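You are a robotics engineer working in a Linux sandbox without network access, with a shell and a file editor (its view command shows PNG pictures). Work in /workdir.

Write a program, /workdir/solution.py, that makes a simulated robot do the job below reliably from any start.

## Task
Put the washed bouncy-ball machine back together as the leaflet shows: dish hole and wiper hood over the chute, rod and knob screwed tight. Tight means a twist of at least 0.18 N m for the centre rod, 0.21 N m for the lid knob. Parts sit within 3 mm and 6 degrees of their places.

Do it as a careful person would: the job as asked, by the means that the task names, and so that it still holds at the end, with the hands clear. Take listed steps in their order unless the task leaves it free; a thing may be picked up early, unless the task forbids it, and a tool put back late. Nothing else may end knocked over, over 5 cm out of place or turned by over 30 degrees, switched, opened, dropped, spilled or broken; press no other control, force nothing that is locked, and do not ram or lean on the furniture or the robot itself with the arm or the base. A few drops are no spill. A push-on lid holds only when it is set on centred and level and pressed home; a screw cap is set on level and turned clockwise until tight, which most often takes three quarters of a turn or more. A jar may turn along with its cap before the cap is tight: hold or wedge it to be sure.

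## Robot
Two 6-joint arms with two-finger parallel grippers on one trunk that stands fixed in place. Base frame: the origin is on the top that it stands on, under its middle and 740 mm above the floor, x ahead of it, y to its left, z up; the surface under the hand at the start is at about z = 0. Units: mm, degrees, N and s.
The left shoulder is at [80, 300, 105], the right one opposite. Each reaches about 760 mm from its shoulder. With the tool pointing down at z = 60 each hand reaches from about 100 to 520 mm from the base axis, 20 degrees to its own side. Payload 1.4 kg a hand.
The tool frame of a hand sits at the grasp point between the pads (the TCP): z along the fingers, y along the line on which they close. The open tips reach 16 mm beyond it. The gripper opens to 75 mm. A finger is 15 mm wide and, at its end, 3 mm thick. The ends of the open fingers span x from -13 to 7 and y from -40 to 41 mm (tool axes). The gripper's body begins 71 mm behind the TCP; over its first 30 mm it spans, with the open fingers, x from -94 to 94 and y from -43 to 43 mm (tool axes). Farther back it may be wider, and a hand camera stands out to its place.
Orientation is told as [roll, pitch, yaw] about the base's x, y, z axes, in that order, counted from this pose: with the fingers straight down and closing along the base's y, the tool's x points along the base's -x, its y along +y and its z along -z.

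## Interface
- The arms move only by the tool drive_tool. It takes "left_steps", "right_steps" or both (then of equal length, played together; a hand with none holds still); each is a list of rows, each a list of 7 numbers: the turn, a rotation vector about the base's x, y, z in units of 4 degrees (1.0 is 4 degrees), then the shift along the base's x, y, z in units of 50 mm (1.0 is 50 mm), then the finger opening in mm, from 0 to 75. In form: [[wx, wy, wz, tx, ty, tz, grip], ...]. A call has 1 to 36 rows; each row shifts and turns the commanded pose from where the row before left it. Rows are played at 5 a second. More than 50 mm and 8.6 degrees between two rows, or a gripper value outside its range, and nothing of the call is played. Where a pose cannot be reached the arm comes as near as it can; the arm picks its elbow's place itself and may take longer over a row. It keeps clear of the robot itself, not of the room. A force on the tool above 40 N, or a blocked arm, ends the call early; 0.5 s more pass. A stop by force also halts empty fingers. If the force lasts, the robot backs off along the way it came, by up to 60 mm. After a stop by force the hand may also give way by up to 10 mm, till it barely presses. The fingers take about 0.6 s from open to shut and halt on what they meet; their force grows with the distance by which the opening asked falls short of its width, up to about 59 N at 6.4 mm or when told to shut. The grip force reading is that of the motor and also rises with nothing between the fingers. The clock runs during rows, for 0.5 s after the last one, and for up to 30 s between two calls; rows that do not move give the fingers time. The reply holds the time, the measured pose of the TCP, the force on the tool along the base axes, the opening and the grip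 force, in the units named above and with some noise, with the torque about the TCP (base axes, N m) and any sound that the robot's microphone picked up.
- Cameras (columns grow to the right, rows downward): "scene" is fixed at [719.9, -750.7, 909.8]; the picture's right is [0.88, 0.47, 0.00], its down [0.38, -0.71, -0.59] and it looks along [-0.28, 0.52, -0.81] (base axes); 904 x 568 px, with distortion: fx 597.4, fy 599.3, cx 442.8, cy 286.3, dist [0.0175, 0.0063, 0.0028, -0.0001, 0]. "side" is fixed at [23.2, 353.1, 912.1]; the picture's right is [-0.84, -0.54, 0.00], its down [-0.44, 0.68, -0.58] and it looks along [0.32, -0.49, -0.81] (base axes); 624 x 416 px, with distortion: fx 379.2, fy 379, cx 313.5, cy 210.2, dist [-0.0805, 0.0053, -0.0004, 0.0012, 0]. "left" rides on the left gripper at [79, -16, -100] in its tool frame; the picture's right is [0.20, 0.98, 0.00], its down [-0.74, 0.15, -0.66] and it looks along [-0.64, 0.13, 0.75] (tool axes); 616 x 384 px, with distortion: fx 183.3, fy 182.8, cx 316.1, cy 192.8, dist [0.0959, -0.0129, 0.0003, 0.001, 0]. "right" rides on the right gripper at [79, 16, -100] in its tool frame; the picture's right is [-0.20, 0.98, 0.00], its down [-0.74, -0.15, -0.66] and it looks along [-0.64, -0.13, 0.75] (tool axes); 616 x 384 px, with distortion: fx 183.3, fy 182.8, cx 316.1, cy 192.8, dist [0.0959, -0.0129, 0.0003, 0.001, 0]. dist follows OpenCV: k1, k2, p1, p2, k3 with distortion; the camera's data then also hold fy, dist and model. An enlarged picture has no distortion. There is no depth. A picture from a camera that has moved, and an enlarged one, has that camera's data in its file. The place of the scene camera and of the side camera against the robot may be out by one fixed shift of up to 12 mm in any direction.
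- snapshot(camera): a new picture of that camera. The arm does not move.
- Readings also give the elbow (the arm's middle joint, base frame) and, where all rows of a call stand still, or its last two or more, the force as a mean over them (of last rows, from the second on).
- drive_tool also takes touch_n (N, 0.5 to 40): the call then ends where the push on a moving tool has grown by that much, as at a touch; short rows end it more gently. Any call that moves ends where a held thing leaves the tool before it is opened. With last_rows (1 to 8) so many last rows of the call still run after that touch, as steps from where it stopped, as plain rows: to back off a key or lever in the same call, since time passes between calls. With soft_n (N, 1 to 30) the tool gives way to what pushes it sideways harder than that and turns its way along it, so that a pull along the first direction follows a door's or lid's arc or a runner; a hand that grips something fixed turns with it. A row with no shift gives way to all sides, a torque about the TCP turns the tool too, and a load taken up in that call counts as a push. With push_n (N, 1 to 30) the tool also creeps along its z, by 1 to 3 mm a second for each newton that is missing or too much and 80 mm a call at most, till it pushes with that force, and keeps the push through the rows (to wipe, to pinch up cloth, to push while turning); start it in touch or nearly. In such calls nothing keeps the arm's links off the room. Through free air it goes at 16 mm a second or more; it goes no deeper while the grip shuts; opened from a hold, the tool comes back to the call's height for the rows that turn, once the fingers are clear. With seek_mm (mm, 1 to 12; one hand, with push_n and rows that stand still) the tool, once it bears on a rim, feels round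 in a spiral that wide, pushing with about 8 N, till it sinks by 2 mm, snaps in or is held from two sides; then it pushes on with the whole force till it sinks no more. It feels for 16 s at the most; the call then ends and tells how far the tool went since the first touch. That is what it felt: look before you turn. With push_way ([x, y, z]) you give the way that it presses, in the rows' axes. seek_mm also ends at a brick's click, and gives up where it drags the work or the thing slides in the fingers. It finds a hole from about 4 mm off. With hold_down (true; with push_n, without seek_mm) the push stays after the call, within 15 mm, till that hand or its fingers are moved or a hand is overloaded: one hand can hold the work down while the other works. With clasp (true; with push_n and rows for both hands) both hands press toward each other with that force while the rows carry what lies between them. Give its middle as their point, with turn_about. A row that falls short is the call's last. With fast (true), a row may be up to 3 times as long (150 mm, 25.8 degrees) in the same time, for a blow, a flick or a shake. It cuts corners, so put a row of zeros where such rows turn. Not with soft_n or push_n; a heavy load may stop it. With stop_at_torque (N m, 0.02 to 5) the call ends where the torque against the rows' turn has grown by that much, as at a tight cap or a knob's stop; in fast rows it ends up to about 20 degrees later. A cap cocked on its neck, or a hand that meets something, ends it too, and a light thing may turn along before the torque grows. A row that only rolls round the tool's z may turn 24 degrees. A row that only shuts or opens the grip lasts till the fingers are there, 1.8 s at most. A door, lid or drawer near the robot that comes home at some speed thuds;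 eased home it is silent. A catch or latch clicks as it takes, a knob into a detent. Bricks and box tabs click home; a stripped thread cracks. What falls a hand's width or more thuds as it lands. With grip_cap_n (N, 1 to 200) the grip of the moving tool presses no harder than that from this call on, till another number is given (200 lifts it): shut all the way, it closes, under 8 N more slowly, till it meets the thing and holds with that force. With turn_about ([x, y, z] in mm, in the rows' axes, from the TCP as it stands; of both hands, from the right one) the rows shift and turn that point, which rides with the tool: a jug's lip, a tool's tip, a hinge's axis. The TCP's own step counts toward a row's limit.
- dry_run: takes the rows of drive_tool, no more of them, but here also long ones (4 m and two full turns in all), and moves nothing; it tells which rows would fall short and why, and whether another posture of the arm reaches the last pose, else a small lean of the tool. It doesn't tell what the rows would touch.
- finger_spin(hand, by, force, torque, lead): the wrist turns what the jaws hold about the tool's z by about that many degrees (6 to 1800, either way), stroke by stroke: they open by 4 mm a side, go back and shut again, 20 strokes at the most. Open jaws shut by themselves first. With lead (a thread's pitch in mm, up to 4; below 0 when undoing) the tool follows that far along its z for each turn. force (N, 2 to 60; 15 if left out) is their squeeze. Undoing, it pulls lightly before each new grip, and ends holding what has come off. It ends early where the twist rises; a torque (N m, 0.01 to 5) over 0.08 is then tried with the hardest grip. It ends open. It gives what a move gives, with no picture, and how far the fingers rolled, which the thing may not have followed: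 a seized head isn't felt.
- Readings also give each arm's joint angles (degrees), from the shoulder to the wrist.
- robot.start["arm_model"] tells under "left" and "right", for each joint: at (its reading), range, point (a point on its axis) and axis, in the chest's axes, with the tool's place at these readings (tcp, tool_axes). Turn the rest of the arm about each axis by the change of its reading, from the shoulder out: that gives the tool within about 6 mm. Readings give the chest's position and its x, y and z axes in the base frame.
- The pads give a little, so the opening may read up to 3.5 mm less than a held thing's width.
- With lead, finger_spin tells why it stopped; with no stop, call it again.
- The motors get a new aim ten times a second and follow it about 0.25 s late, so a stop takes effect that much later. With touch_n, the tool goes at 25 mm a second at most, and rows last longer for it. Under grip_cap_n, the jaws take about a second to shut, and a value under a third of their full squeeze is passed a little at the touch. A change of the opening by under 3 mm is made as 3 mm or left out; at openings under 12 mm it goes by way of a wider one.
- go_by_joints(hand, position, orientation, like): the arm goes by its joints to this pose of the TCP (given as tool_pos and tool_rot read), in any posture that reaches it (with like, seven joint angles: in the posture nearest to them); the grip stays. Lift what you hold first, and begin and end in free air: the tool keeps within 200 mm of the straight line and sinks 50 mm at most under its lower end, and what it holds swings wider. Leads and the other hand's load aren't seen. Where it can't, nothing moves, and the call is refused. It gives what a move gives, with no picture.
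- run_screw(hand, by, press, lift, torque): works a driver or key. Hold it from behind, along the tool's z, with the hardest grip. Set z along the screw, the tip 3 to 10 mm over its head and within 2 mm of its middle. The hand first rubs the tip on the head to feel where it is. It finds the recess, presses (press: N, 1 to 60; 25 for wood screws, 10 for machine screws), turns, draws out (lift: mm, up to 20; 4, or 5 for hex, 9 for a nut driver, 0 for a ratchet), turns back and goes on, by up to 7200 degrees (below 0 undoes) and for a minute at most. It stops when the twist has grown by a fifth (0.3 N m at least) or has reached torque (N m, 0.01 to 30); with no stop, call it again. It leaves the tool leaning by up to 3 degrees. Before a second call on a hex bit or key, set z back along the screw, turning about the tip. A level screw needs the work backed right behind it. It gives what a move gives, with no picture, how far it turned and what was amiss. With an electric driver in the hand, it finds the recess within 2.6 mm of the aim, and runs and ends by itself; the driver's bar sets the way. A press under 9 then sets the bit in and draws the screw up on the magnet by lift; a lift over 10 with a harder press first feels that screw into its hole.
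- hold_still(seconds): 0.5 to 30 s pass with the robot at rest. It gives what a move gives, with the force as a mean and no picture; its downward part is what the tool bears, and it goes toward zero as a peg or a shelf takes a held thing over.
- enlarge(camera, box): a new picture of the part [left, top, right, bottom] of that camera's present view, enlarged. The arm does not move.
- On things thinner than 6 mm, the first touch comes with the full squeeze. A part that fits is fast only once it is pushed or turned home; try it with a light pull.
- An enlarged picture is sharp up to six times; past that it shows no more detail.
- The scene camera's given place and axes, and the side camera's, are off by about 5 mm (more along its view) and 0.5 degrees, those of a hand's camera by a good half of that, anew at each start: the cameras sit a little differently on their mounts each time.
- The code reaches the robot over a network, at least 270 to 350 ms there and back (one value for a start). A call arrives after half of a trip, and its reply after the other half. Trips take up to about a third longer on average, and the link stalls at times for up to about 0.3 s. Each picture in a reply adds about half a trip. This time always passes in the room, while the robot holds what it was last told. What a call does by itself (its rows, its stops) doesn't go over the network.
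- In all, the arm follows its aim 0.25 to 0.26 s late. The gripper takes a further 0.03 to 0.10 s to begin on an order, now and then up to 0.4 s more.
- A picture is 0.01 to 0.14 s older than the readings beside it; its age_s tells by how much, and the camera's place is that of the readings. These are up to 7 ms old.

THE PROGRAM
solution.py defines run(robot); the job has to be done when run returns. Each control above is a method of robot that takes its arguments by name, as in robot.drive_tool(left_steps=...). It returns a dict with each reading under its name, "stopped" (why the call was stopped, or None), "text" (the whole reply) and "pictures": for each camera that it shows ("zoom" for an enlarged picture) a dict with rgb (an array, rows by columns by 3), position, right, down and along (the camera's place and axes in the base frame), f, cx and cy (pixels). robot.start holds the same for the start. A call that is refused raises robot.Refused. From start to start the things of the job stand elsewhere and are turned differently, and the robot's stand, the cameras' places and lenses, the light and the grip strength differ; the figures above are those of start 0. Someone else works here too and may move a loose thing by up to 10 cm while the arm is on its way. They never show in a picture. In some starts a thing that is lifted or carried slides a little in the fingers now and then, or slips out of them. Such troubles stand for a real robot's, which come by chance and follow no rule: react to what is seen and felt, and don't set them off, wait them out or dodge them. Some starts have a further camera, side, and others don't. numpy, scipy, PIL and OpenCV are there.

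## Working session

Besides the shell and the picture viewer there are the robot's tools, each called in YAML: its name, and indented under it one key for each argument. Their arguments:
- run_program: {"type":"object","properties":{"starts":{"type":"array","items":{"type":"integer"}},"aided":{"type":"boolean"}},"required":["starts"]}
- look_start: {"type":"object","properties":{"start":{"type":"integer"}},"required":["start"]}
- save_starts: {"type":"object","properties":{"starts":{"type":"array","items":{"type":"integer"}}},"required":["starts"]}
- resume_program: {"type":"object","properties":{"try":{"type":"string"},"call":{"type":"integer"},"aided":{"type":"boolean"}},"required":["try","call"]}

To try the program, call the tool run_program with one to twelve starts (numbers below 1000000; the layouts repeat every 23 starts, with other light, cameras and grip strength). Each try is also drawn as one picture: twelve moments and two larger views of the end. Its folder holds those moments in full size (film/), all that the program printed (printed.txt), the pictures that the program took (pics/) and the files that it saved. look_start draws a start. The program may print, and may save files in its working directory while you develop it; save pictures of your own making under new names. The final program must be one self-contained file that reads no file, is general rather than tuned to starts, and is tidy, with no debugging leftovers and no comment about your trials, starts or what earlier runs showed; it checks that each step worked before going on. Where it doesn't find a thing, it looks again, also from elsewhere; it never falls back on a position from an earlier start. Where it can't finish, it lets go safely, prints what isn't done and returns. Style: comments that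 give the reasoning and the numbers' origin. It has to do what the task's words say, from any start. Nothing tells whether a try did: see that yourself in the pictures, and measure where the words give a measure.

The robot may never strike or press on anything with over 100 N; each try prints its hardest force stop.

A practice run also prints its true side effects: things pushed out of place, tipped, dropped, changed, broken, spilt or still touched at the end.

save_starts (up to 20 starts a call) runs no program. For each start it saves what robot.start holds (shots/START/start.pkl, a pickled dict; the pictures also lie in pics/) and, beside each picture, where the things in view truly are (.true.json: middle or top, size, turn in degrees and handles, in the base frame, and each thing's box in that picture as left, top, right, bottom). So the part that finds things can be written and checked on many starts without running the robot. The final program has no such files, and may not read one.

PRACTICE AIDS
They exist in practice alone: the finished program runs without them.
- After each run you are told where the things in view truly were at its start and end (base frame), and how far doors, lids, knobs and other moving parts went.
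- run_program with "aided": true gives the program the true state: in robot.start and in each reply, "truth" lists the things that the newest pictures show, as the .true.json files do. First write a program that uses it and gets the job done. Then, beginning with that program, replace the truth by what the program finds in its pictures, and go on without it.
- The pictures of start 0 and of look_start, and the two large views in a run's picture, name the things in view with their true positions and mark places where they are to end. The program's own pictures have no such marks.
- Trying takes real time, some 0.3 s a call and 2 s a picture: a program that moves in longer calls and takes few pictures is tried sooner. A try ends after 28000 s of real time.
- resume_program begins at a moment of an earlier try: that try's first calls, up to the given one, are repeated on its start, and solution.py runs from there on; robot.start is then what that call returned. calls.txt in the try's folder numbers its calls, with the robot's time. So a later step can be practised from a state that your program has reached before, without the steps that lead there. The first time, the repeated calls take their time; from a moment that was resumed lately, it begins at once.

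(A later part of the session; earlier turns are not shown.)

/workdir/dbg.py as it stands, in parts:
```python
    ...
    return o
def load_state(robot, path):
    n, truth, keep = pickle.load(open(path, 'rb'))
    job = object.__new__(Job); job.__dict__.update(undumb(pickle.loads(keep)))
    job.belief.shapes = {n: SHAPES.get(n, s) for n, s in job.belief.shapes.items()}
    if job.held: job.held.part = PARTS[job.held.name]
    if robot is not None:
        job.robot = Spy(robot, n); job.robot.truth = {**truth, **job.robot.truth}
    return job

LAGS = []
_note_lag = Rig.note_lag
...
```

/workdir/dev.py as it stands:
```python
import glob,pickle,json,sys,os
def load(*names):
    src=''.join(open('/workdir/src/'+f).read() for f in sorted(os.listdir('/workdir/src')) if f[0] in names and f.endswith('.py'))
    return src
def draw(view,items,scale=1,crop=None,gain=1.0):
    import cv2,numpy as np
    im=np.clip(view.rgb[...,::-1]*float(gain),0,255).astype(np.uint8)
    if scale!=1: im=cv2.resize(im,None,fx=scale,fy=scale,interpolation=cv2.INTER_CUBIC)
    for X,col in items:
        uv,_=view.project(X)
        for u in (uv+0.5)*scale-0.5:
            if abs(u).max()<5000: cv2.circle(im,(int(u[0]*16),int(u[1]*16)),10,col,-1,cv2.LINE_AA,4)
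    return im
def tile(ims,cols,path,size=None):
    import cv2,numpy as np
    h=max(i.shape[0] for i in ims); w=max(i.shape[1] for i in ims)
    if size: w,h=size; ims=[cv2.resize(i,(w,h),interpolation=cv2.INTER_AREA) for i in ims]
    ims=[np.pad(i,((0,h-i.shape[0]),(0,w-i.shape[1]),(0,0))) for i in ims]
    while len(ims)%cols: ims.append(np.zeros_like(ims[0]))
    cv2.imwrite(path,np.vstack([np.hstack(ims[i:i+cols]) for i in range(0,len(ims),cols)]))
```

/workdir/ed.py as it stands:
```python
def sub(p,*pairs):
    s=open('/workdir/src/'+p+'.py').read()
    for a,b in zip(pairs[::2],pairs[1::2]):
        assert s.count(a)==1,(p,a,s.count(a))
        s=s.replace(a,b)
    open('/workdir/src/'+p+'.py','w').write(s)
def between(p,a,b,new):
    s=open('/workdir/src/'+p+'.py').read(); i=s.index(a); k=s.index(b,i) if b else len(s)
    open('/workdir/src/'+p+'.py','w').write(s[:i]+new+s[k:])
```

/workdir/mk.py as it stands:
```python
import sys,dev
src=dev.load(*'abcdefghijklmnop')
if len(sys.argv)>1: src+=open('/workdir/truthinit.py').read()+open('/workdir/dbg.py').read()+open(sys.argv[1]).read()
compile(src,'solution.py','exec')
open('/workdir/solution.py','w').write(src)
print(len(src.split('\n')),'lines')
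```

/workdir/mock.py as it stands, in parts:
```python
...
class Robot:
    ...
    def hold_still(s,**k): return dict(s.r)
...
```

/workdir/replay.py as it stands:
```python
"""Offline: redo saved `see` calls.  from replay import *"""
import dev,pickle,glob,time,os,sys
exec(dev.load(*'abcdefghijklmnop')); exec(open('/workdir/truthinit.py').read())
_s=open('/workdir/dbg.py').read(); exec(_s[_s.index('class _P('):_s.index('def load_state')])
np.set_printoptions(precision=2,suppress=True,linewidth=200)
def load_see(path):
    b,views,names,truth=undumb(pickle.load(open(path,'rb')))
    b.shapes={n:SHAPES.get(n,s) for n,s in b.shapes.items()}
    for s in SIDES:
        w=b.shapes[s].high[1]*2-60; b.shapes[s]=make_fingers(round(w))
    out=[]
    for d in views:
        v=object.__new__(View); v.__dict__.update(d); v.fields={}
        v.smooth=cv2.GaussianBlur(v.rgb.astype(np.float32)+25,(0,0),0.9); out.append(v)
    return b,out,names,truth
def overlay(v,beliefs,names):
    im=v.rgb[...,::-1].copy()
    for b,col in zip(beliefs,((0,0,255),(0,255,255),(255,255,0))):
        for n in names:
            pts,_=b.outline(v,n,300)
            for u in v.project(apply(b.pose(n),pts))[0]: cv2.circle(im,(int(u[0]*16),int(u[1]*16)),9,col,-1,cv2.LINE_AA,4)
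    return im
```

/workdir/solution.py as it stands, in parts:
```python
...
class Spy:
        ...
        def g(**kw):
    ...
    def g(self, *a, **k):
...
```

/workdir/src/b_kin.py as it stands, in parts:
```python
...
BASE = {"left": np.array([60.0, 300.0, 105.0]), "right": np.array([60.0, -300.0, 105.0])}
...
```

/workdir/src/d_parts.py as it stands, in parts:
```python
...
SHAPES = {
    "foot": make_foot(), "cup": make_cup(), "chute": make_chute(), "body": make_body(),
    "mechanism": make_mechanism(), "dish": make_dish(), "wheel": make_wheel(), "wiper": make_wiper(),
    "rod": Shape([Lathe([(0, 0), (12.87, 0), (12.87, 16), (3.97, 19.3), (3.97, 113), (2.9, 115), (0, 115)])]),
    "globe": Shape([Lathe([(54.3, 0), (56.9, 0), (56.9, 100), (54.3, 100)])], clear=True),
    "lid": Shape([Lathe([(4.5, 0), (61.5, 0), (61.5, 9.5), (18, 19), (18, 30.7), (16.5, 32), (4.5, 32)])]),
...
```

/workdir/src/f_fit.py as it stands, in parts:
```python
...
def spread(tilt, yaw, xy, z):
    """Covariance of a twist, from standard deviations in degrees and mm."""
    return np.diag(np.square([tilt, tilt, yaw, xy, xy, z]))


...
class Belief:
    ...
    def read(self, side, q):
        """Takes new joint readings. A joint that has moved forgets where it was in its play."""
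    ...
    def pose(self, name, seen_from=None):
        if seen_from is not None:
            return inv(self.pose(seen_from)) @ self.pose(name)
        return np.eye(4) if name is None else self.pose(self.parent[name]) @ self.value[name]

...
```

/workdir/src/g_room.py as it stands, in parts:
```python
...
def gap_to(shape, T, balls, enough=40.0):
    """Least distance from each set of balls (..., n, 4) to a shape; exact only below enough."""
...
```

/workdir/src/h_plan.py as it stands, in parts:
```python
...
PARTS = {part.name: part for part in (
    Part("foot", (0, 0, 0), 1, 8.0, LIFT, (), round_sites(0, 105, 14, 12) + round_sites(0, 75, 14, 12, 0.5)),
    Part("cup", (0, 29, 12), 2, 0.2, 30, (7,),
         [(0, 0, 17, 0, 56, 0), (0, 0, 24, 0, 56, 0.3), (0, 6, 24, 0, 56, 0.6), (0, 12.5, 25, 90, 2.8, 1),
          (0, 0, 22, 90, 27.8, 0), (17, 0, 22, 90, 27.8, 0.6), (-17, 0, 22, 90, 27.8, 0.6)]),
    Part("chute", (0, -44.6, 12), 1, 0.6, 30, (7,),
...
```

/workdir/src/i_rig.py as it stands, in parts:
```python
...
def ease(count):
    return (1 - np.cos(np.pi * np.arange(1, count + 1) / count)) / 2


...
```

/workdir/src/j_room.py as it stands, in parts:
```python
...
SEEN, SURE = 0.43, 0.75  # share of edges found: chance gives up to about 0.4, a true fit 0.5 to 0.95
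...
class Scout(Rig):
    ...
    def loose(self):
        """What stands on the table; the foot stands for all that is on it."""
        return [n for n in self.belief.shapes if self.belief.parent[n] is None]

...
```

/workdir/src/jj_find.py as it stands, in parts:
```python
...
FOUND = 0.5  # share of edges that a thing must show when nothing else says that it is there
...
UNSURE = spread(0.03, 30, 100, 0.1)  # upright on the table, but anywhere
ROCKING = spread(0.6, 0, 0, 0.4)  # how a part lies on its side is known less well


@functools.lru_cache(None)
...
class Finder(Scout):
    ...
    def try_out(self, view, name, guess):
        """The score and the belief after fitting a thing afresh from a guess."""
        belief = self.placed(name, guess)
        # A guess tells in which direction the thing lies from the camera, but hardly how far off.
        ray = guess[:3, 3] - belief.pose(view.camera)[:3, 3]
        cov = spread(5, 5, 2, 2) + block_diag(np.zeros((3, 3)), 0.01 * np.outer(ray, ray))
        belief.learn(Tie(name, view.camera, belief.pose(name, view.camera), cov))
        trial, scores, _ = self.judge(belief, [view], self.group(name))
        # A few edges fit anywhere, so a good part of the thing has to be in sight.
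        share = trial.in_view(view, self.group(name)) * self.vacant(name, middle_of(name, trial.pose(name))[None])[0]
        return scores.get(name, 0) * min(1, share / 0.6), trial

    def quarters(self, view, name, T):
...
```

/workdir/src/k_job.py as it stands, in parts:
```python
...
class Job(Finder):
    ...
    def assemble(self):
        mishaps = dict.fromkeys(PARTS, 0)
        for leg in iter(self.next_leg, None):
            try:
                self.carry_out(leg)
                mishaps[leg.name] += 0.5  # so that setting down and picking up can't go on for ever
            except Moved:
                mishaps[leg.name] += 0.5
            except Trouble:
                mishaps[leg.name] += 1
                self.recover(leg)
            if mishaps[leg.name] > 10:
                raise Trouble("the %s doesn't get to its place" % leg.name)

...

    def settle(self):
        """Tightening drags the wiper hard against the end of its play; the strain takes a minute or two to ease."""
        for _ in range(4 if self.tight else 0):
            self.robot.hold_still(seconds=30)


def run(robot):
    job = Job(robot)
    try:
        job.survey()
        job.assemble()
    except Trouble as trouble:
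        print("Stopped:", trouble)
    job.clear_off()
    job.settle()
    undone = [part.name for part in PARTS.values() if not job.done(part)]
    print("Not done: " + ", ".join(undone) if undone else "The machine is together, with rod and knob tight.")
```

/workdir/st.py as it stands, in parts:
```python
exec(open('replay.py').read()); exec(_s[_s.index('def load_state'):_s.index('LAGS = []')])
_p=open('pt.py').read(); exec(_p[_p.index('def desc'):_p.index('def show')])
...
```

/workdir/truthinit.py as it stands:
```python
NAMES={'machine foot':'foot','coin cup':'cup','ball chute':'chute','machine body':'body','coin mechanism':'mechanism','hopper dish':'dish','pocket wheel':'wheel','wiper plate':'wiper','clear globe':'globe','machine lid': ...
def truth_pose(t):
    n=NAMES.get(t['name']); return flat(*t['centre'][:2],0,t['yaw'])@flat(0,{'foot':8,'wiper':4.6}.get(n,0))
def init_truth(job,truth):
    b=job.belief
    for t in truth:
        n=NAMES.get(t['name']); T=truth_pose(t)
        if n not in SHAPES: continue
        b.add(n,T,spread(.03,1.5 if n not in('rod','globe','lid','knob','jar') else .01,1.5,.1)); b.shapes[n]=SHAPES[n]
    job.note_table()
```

```bash
cd /workdir; cp -r src /tmp/src_bak_ctx17; cat > /tmp/t.py <<'E'
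exec(open('ed.py').read())
sub('jj_find', '''        return scores.get(name, 0) * min(1, share / 0.6), trial
''', '''        # What seems to stand right at a shoulder is mostly the arm's own edges, and it would bar that arm's every way.
        cramped = gap_to(SHAPES[name], trial.pose(name), SHOULDERS) < 0
        return scores.get(name, 0) * min(1, share / 0.6) - (SURE - FOUND) * cramped, trial
''')
sub('jj_find', '''ROCKING = spread(0.6, 0, 0, 0.4)  # how a part lies on its side is known less well
''', '''ROCKING = spread(0.6, 0, 0, 0.4)  # how a part lies on its side is known less well
SHOULDERS = np.array([[*X, 80] for X in BASE.values()])  # balls: what a shoulder sweeps, and the least room round it
''')
sub('k_job', '''
    def settle(self):
        """Tightening drags the wiper hard against the end of its play; the strain takes a minute or two to ease."""
        for _ in range(4 if self.tight else 0):
            self.robot.hold_still(seconds=30)
''', '')
sub('k_job', '''    job.settle()
''', '')
sub('k_job', '''            except Trouble:
                mishaps[leg.name] += 1
''', '''            except Trouble as trouble:
                print("Setback:", trouble)
                mishaps[leg.name] += 1
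''')
E
python3 - < /tmp/t.py; cat > /tmp/t.py <<'E'
exec(open('replay.py').read())
_s=open('/workdir/dbg.py').read(); exec(_s[_s.index('def load_state'):_s.index('LAGS = []')])
job=load_state(None,'runs/033_start161/state_0043.pkl')
for n in job.loose(): print(n, gap_to(SHAPES[n], job.belief.pose(n), SHOULDERS))
import json
# how near true things come to the shoulders at the starts
best=[]
for f in glob.glob('shots/*/pics/000_scene.true.json'):
    d=json.load(open(f)); d=d if isinstance(d,list) else d.get('things',d.get('truth'))
    for t in d:
        n=NAMES.get(t['name'],t['name'])
        if n in PARTS:
            best.append((float(gap_to(SHAPES[n], truth_pose(t), SHOULDERS, 400)), n, f))
print(sorted(best)[:5], len(best))
E
python3 - < /tmp/t.py; for s in 163 170 154 162 159; do echo == $s; grep -n "square_up\|TROUBLE\|== LEG.*wiper\|belief yaw" runs/033_start$s/log.txt | grep -v "^.*cup\|chute\|body\|mech\|dish\|wheel" | cut -c1-150; done
```

```text
wheel 163.9358466793256
jar 166.6188861823789
leaflet 503.8756635873508
body 323.3344521379369
lid 315.0753992906788
foot 53.804602517066456
dish 73.57592656396267
wiper 272.79815228227244
cup 256.4210764986609
knob 297.062581206347
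globe 493.79506163631277
chute 146.10282230818768
mechanism 299.8212728454504
rod -31.927026345359252
[(0.5474041071147866, 'mechanism', 'shots/3/pics/000_scene.true.json'), (8.200000000000003, 'chute', 'shots/18/pics/000_scene.true.json'), (9.4669587936867, 'cup', 'shots/1/pics/000_scene.true.json'), (14.200000000000003, 'dish', 'shots/1/pics/000_scene.true.json'), (14.200000000000003, 'dish', 'shots/14/pics/000_scene.true.json')] 276
== 163
511:== LEG #419 wiper right g 2 lean 0 low 11 w 26 cost 6.5 [ 420. -180.    0.] 1s
549:== LEG #448 wiper right g 49 lean 36 low 15 w 26 cost 2.3 seat 0s
588:   wiper TRUE [0.2 0.6 0.5] yaw 1 tilt 0 (#483) belief yaw -91.0
594:   wiper TRUE [ 0.2 -0.4  0.5] yaw 0 tilt 2 (#487) belief yaw 0.1
631:   rod TRUE [ 0.4 -0.   0. ] yaw 6 tilt 0 (#514) belief yaw 88.8
639:   rod TRUE [ 0.4 -0.   6.5] yaw 7 tilt 0 (#520) belief yaw -163.8
879:   rod TRUE [ 0.4 -0.   0.5] yaw -3 tilt 0 (#752) belief yaw -163.0
883:== LEG #752 wiper left g 22 lean 44 low 7 w 44 cost 2.3 seat 0s
887:>> square_up #755 wiper
904:   wiper TRUE [ 0.2  0.6 -0.5] yaw 0 tilt 0 (#770) belief yaw -0.4
947:   globe TRUE [ 0.4 -0.   0. ] yaw -4 tilt 0 (#804) belief yaw 92.3
954:   globe TRUE [ 1.4 -0.1  0. ] yaw -4 tilt 0 (#809) belief yaw -119.4
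1002:   lid TRUE [ 0.4 -0.   0. ] yaw -4 tilt 0 (#848) belief yaw 90.0
1008:   lid TRUE [ 0.4 -0.   0. ] yaw -4 tilt 0 (#852) belief yaw -134.8
1045:   knob TRUE [ 0.4 -0.   0.4] yaw -7 tilt 0 (#879) belief yaw 89.2
1052:   knob TRUE [ 0.4 -0.   4.4] yaw -6 tilt 0 (#884) belief yaw -164.3
1242:   knob TRUE [-0.6  0.  -0.6] yaw -5 tilt 0 (#1067) belief yaw -167.4
== 170
423:== LEG #387 wiper left g 3 lean 10 low 11 w 26 cost 6.3 [444. 348.   0.] 2s
460:== LEG #415 wiper left g 48 lean 28 low 15 w 26 cost 2.1 seat 0s
507:   wiper TRUE [-0.4  0.6  0.5] yaw 0 tilt 1 (#457) belief yaw -89.5
513:   wiper TRUE [0.6 0.7 0.5] yaw 1 tilt 2 (#461) belief yaw 0.5
557:   rod TRUE [0.2 0.1 0. ] yaw 4 tilt 0 (#495) belief yaw 89.3
565:   rod TRUE [0.2 0.1 6.5] yaw 4 tilt 0 (#501) belief yaw -164.5
811:   rod TRUE [0.2 0.1 0.5] yaw -5 tilt 0 (#739) belief yaw -159.9
815:== LEG #739 wiper left g 22 lean 44 low 7 w 44 cost 2.1 seat 0s
816:>> square_up #739 wiper
835:   wiper TRUE [-0.4  0.6 -0.5] yaw 0 tilt 0 (#756) belief yaw 0.7
882:   globe TRUE [1.  1.2 0. ] yaw -1 tilt 0 (#794) belief yaw -89.3
889:   globe TRUE [1.  1.2 0. ] yaw -1 tilt 0 (#799) belief yaw -44.9
945:   lid TRUE [1.2 0.2 0. ] yaw -1 tilt 0 (#845) belief yaw 91.5
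952:   lid TRUE [1.2 0.2 0. ] yaw -1 tilt 0 (#850) belief yaw 105.6
992:   knob TRUE [0.2 0.1 0.4] yaw 4 tilt 0 (#880) belief yaw 89.5
997:!! TROUBLE in release: Trouble("out of the right arm's reach")
1166:   knob TRUE [ 0.2  0.1 -0.6] yaw 7 tilt 0 (#1042) belief yaw -151.0
== 154
176:!! TROUBLE in release: Trouble("out of the right arm's reach")
489:== LEG #413 wiper right g 33 lean 28 low 15 w 26 cost 2.1 seat 0s
530:   wiper TRUE [-0.3  0.7  0.5] yaw 0 tilt 0 (#449) belief yaw 87.4
536:   wiper TRUE [-0.3  0.7  0.5] yaw 0 tilt 2 (#453) belief yaw 0.5
579:   rod TRUE [-0.6  0.2  0. ] yaw 6 tilt 0 (#485) belief yaw 89.4
587:   rod TRUE [-0.6  0.2  6.5] yaw 6 tilt 0 (#491) belief yaw -14.6
806:   rod TRUE [-0.9 -0.8  0.5] yaw -2 tilt 0 (#701) belief yaw -14.7
810:== LEG #701 wiper right g 32 lean 44 low 7 w 15.8 cost 2.0 seat 0s
811:>> square_up #701 wiper
829:   wiper TRUE [-0.5 -0.3 -0.5] yaw 1 tilt 0 (#717) belief yaw 1.1
860:!! TROUBLE in insert: Trouble("out of the right arm's reach")
874:!! TROUBLE in approach: Trouble("out of the right arm's reach")
937:   globe TRUE [-0.7  0.2  0. ] yaw 4 tilt 0 (#794) belief yaw -79.9
944:   globe TRUE [-0.7  0.2  0. ] yaw 4 tilt 0 (#799) belief yaw -150.1
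991:   lid TRUE [-0.9 -0.8  0. ] yaw 3 tilt 0 (#837) belief yaw 89.1
997:   lid TRUE [0.3 0.1 0. ] yaw 3 tilt 0 (#841) belief yaw 15.5
1040:   knob TRUE [-0.9 -0.8  0.4] yaw 1 tilt 0 (#874) belief yaw 88.1
1047:   knob TRUE [-0.9 -0.8  4.4] yaw 1 tilt 0 (#879) belief yaw 16.0
1227:   knob TRUE [-0.7  0.2 -0.6] yaw -5 tilt 0 (#1051) belief yaw 16.0
== 162
443:== LEG #353 wiper right g 62 lean 28 low 15.5 w 26 cost 3.0 seat 0s
485:   wiper TRUE [-0.2  0.2  0.5] yaw 0 tilt 1 (#389) belief yaw -0.3
491:   wiper TRUE [-0.2  0.2  0.5] yaw 2 tilt 2 (#393) belief yaw 1.3
534:   rod TRUE [0.  0.1 0. ] yaw 1 tilt 0 (#425) belief yaw 86.4
542:   rod TRUE [0.  0.1 6.5] yaw 4 tilt 0 (#431) belief yaw 63.5
802:   rod TRUE [0.  0.1 0.5] yaw 4 tilt 0 (#682) belief yaw 63.5
806:== LEG #682 wiper left g 32 lean 44 low 7 w 15.8 cost 2.0 seat 0s
810:>> square_up #685 wiper
826:   wiper TRUE [-0.2  0.2 -0.5] yaw 1 tilt 0 (#699) belief yaw 1.0
872:   globe TRUE [0.  0.1 0. ] yaw 7 tilt 0 (#737) belief yaw 90.7
879:   globe TRUE [0.  0.1 0. ] yaw 7 tilt 0 (#742) belief yaw 120.1
897:!! TROUBLE in pick: Trouble('the right hand was stopped: stopped in row 13 (right hand): the held thing left the tool; the commanded pose is now t
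957:   lid TRUE [-0.3  1.4  0. ] yaw -4 tilt 0 (#799) belief yaw 90.1
964:   lid TRUE [-0.3  1.4  0. ] yaw -4 tilt 0 (#804) belief yaw 0.0
1005:   knob TRUE [0.  0.1 0.4] yaw -7 tilt 0 (#836) belief yaw 90.4
1012:   knob TRUE [0.  0.1 4.4] yaw -6 tilt 0 (#841) belief yaw -28.3
1208:   knob TRUE [ 0.   0.1 -0.6] yaw 2 tilt 0 (#1030) belief yaw -31.3
== 159
463:== LEG #398 wiper right g 76 lean 28 low 15.5 w 26 cost 3.0 seat 0s
506:   wiper TRUE [ 0.2 -0.2  0.5] yaw 0 tilt 0 (#436) belief yaw -179.6
512:   wiper TRUE [-0.7 -0.5  0.5] yaw -1 tilt 2 (#440) belief yaw -0.4
551:   rod TRUE [ 0.2 -0.7  0. ] yaw -5 tilt 0 (#469) belief yaw 89.4
559:   rod TRUE [ 0.2 -0.7  6.5] yaw -4 tilt 0 (#475) belief yaw -163.9
818:   rod TRUE [ 0.1 -0.7  0.5] yaw 1 tilt 0 (#727) belief yaw -165.0
822:== LEG #727 wiper left g 22 lean 44 low 7 w 44 cost 2.3 seat 0s
823:>> square_up #727 wiper
842:   wiper TRUE [ 0.2 -0.2 -0.5] yaw 0 tilt 0 (#744) belief yaw 0.0
886:   globe TRUE [ 0.1 -0.7  0. ] yaw -4 tilt 0 (#779) belief yaw -83.3
893:   globe TRUE [ 0.1 -0.7  0. ] yaw -4 tilt 0 (#784) belief yaw 45.2
944:   lid TRUE [ 1.1 -0.5  0. ] yaw 0 tilt 0 (#826) belief yaw 88.2
950:   lid TRUE [ 1.1 -0.5  0. ] yaw 1 tilt 0 (#830) belief yaw -135.2
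988:   knob TRUE [ 0.1 -0.7  0.4] yaw -3 tilt 0 (#859) belief yaw 89.7
995:   knob TRUE [ 0.1 -0.7  4.4] yaw -2 tilt 0 (#864) belief yaw -134.4
1173:   knob TRUE [ 0.1 -0.7 -0.6] yaw 2 tilt 0 (#1034) belief yaw -133.8
```

```bash
cd /workdir; sed -i 's/\[\[\*X, 80\] for X in BASE.values()\])  # balls: what a shoulder sweeps, and the least room round it/[[*X, 70] for X in BASE.values()])  # balls: what a shoulder sweeps, and a little room round it/' src/jj_find.py; grep -n "SHOULDERS" src/*.py; cat > /tmp/t.py <<'E'
exec(open('replay.py').read())
_s=open('/workdir/dbg.py').read(); exec(_s[_s.index('def load_state'):_s.index('LAGS = []')])
job=load_state(None,'runs/033_start161/state_0043.pkl')
b,views,names,truth=load_see('runs/033_start161/v/0040.pkl')
v=views[0]
for n in ('rod','wheel','mechanism','body'):
    print(n, job.try_out(v,n,job.belief.pose(n))[0], type(job.try_out(v,n,job.belief.pose(n))[0]))
E
python3 - < /tmp/t.py; python3 mk.py; python3 -m pyflakes solution.py 2>&1 | head; awk 'length>128' solution.py | wc -l; grep -n "open(\|pickle\|settle\|debug\|TODO" solution.py; sed -n 1,40p solution.py; tail -30 solution.py
```

```text
src/jj_find.py:26:SHOULDERS = np.array([[*X, 70] for X in BASE.values()])  # balls: what a shoulder sweeps, and a little room round it
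src/jj_find.py:160:        cramped = gap_to(SHAPES[name], trial.pose(name), SHOULDERS) < 0
rod 0.15250921567349063 <class 'numpy.float64'>
wheel 0.6842238736154794 <class 'numpy.float64'>
mechanism 0.5736438666882843 <class 'numpy.float64'>
body 0.6929262876348194 <class 'numpy.float64'>
2528 lines
python3.13: No module named pyflakes
0
import contextlib
import copy
import functools
import itertools

import cv2
import numpy as np
from scipy.linalg import block_diag
from scipy.spatial import ConvexHull
from scipy.spatial.transform import Rotation

UP = np.array([0.0, 0.0, 1.0])


# ---------------------------------------------------------------- poses
# A pose is a 4 x 4 matrix in mm. A twist is [turn (degrees), shift (mm)].

def pose(R=None, p=(0, 0, 0)):
    T = np.eye(4)
    if R is not None:
        T[:3, :3] = R
    T[:3, 3] = p
    return T


def turn(w):
    """Rotation matrix of a rotation vector in degrees."""
    return cv2.Rodrigues(np.radians(np.asarray(w, float)))[0]


def turn_of(R):
    return np.degrees(Rotation.from_matrix(R).as_rotvec())


def flat(x, y, z=0.0, yaw=0.0):
    return pose(turn([0, 0, yaw]), (x, y, z))


def inv(T):
    return pose(T[:3, :3].T, -T[:3, :3].T @ T[:3, 3])
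            except Moved:
                mishaps[leg.name] += 0.5
            except Trouble as trouble:
                print("Setback:", trouble)
                mishaps[leg.name] += 1
                self.recover(leg)
            if mishaps[leg.name] > 10:
                raise Trouble("the %s doesn't get to its place" % leg.name)

    def clear_off(self):
        """Sets down what is still in the hand, and takes both hands away."""
        for _ in range(3):
            with contextlib.suppress(Trouble):
                if self.held:
                    self.carry_out(self.plan_aside())
        for side in SIDES:
            with contextlib.suppress(Trouble):
                self.park(side)


def run(robot):
    job = Job(robot)
    try:
        job.survey()
        job.assemble()
    except Trouble as trouble:
        print("Stopped:", trouble)
    job.clear_off()
    undone = [part.name for part in PARTS.values() if not job.done(part)]
    print("Not done: " + ", ".join(undone) if undone else "The machine is together, with rod and knob tight.")
```

```bash
cd /workdir; cat dev.py; head -5 src/a_geo.py; python3 - <<'E'
p='/workdir/src/a_geo.py'
s=open(p).read()
if not s.startswith('"""'):
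    s='''"""Puts the bouncy-ball machine together in the leaflet's order, and screws its rod and knob tight.

The arms' readings are millimetres and degrees out, so nothing is done by them alone. Each part has a model of
its shape, whose edges are fitted to the pictures; all fits and readings go into one belief of where the parts,
the hands and the cameras are. From it the next carry is planned, guided by eye, and checked before going on.
"""
'''+s
    open(p,'w').write(s)
E
python3 mk.py; head -12 solution.py; python3 -c "
import runpy; g=runpy.run_path('solution.py'); print(g['run'])"; cp solution.py /tmp/solution_034.py
```

```text
import glob,pickle,json,sys,os
def load(*names):
    src=''.join(open('/workdir/src/'+f).read() for f in sorted(os.listdir('/workdir/src')) if f[0] in names and f.endswith('.py'))
    return src
def draw(view,items,scale=1,crop=None,gain=1.0):
    import cv2,numpy as np
    im=np.clip(view.rgb[...,::-1]*float(gain),0,255).astype(np.uint8)
    if scale!=1: im=cv2.resize(im,None,fx=scale,fy=scale,interpolation=cv2.INTER_CUBIC)
    for X,col in items:
        uv,_=view.project(X)
        for u in (uv+0.5)*scale-0.5:
            if abs(u).max()<5000: cv2.circle(im,(int(u[0]*16),int(u[1]*16)),10,col,-1,cv2.LINE_AA,4)
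    return im
def tile(ims,cols,path,size=None):
    import cv2,numpy as np
    h=max(i.shape[0] for i in ims); w=max(i.shape[1] for i in ims)
    if size: w,h=size; ims=[cv2.resize(i,(w,h),interpolation=cv2.INTER_AREA) for i in ims]
    ims=[np.pad(i,((0,h-i.shape[0]),(0,w-i.shape[1]),(0,0))) for i in ims]
    while len(ims)%cols: ims.append(np.zeros_like(ims[0]))
    cv2.imwrite(path,np.vstack([np.hstack(ims[i:i+cols]) for i in range(0,len(ims),cols)]))
import contextlib
import copy
import functools
import itertools

2534 lines
"""Puts the bouncy-ball machine together in the leaflet's order, and screws its rod and knob tight.

The arms' readings are millimetres and degrees out, so nothing is done by them alone. Each part has a model of
its shape, whose edges are fitted to the pictures; all fits and readings go into one belief of where the parts,
the hands and the cameras are. From it the next carry is planned, guided by eye, and checked before going on.
"""
import contextlib
import copy
import functools
import itertools

import cv2
<function run at 0x7f4258587420>
```

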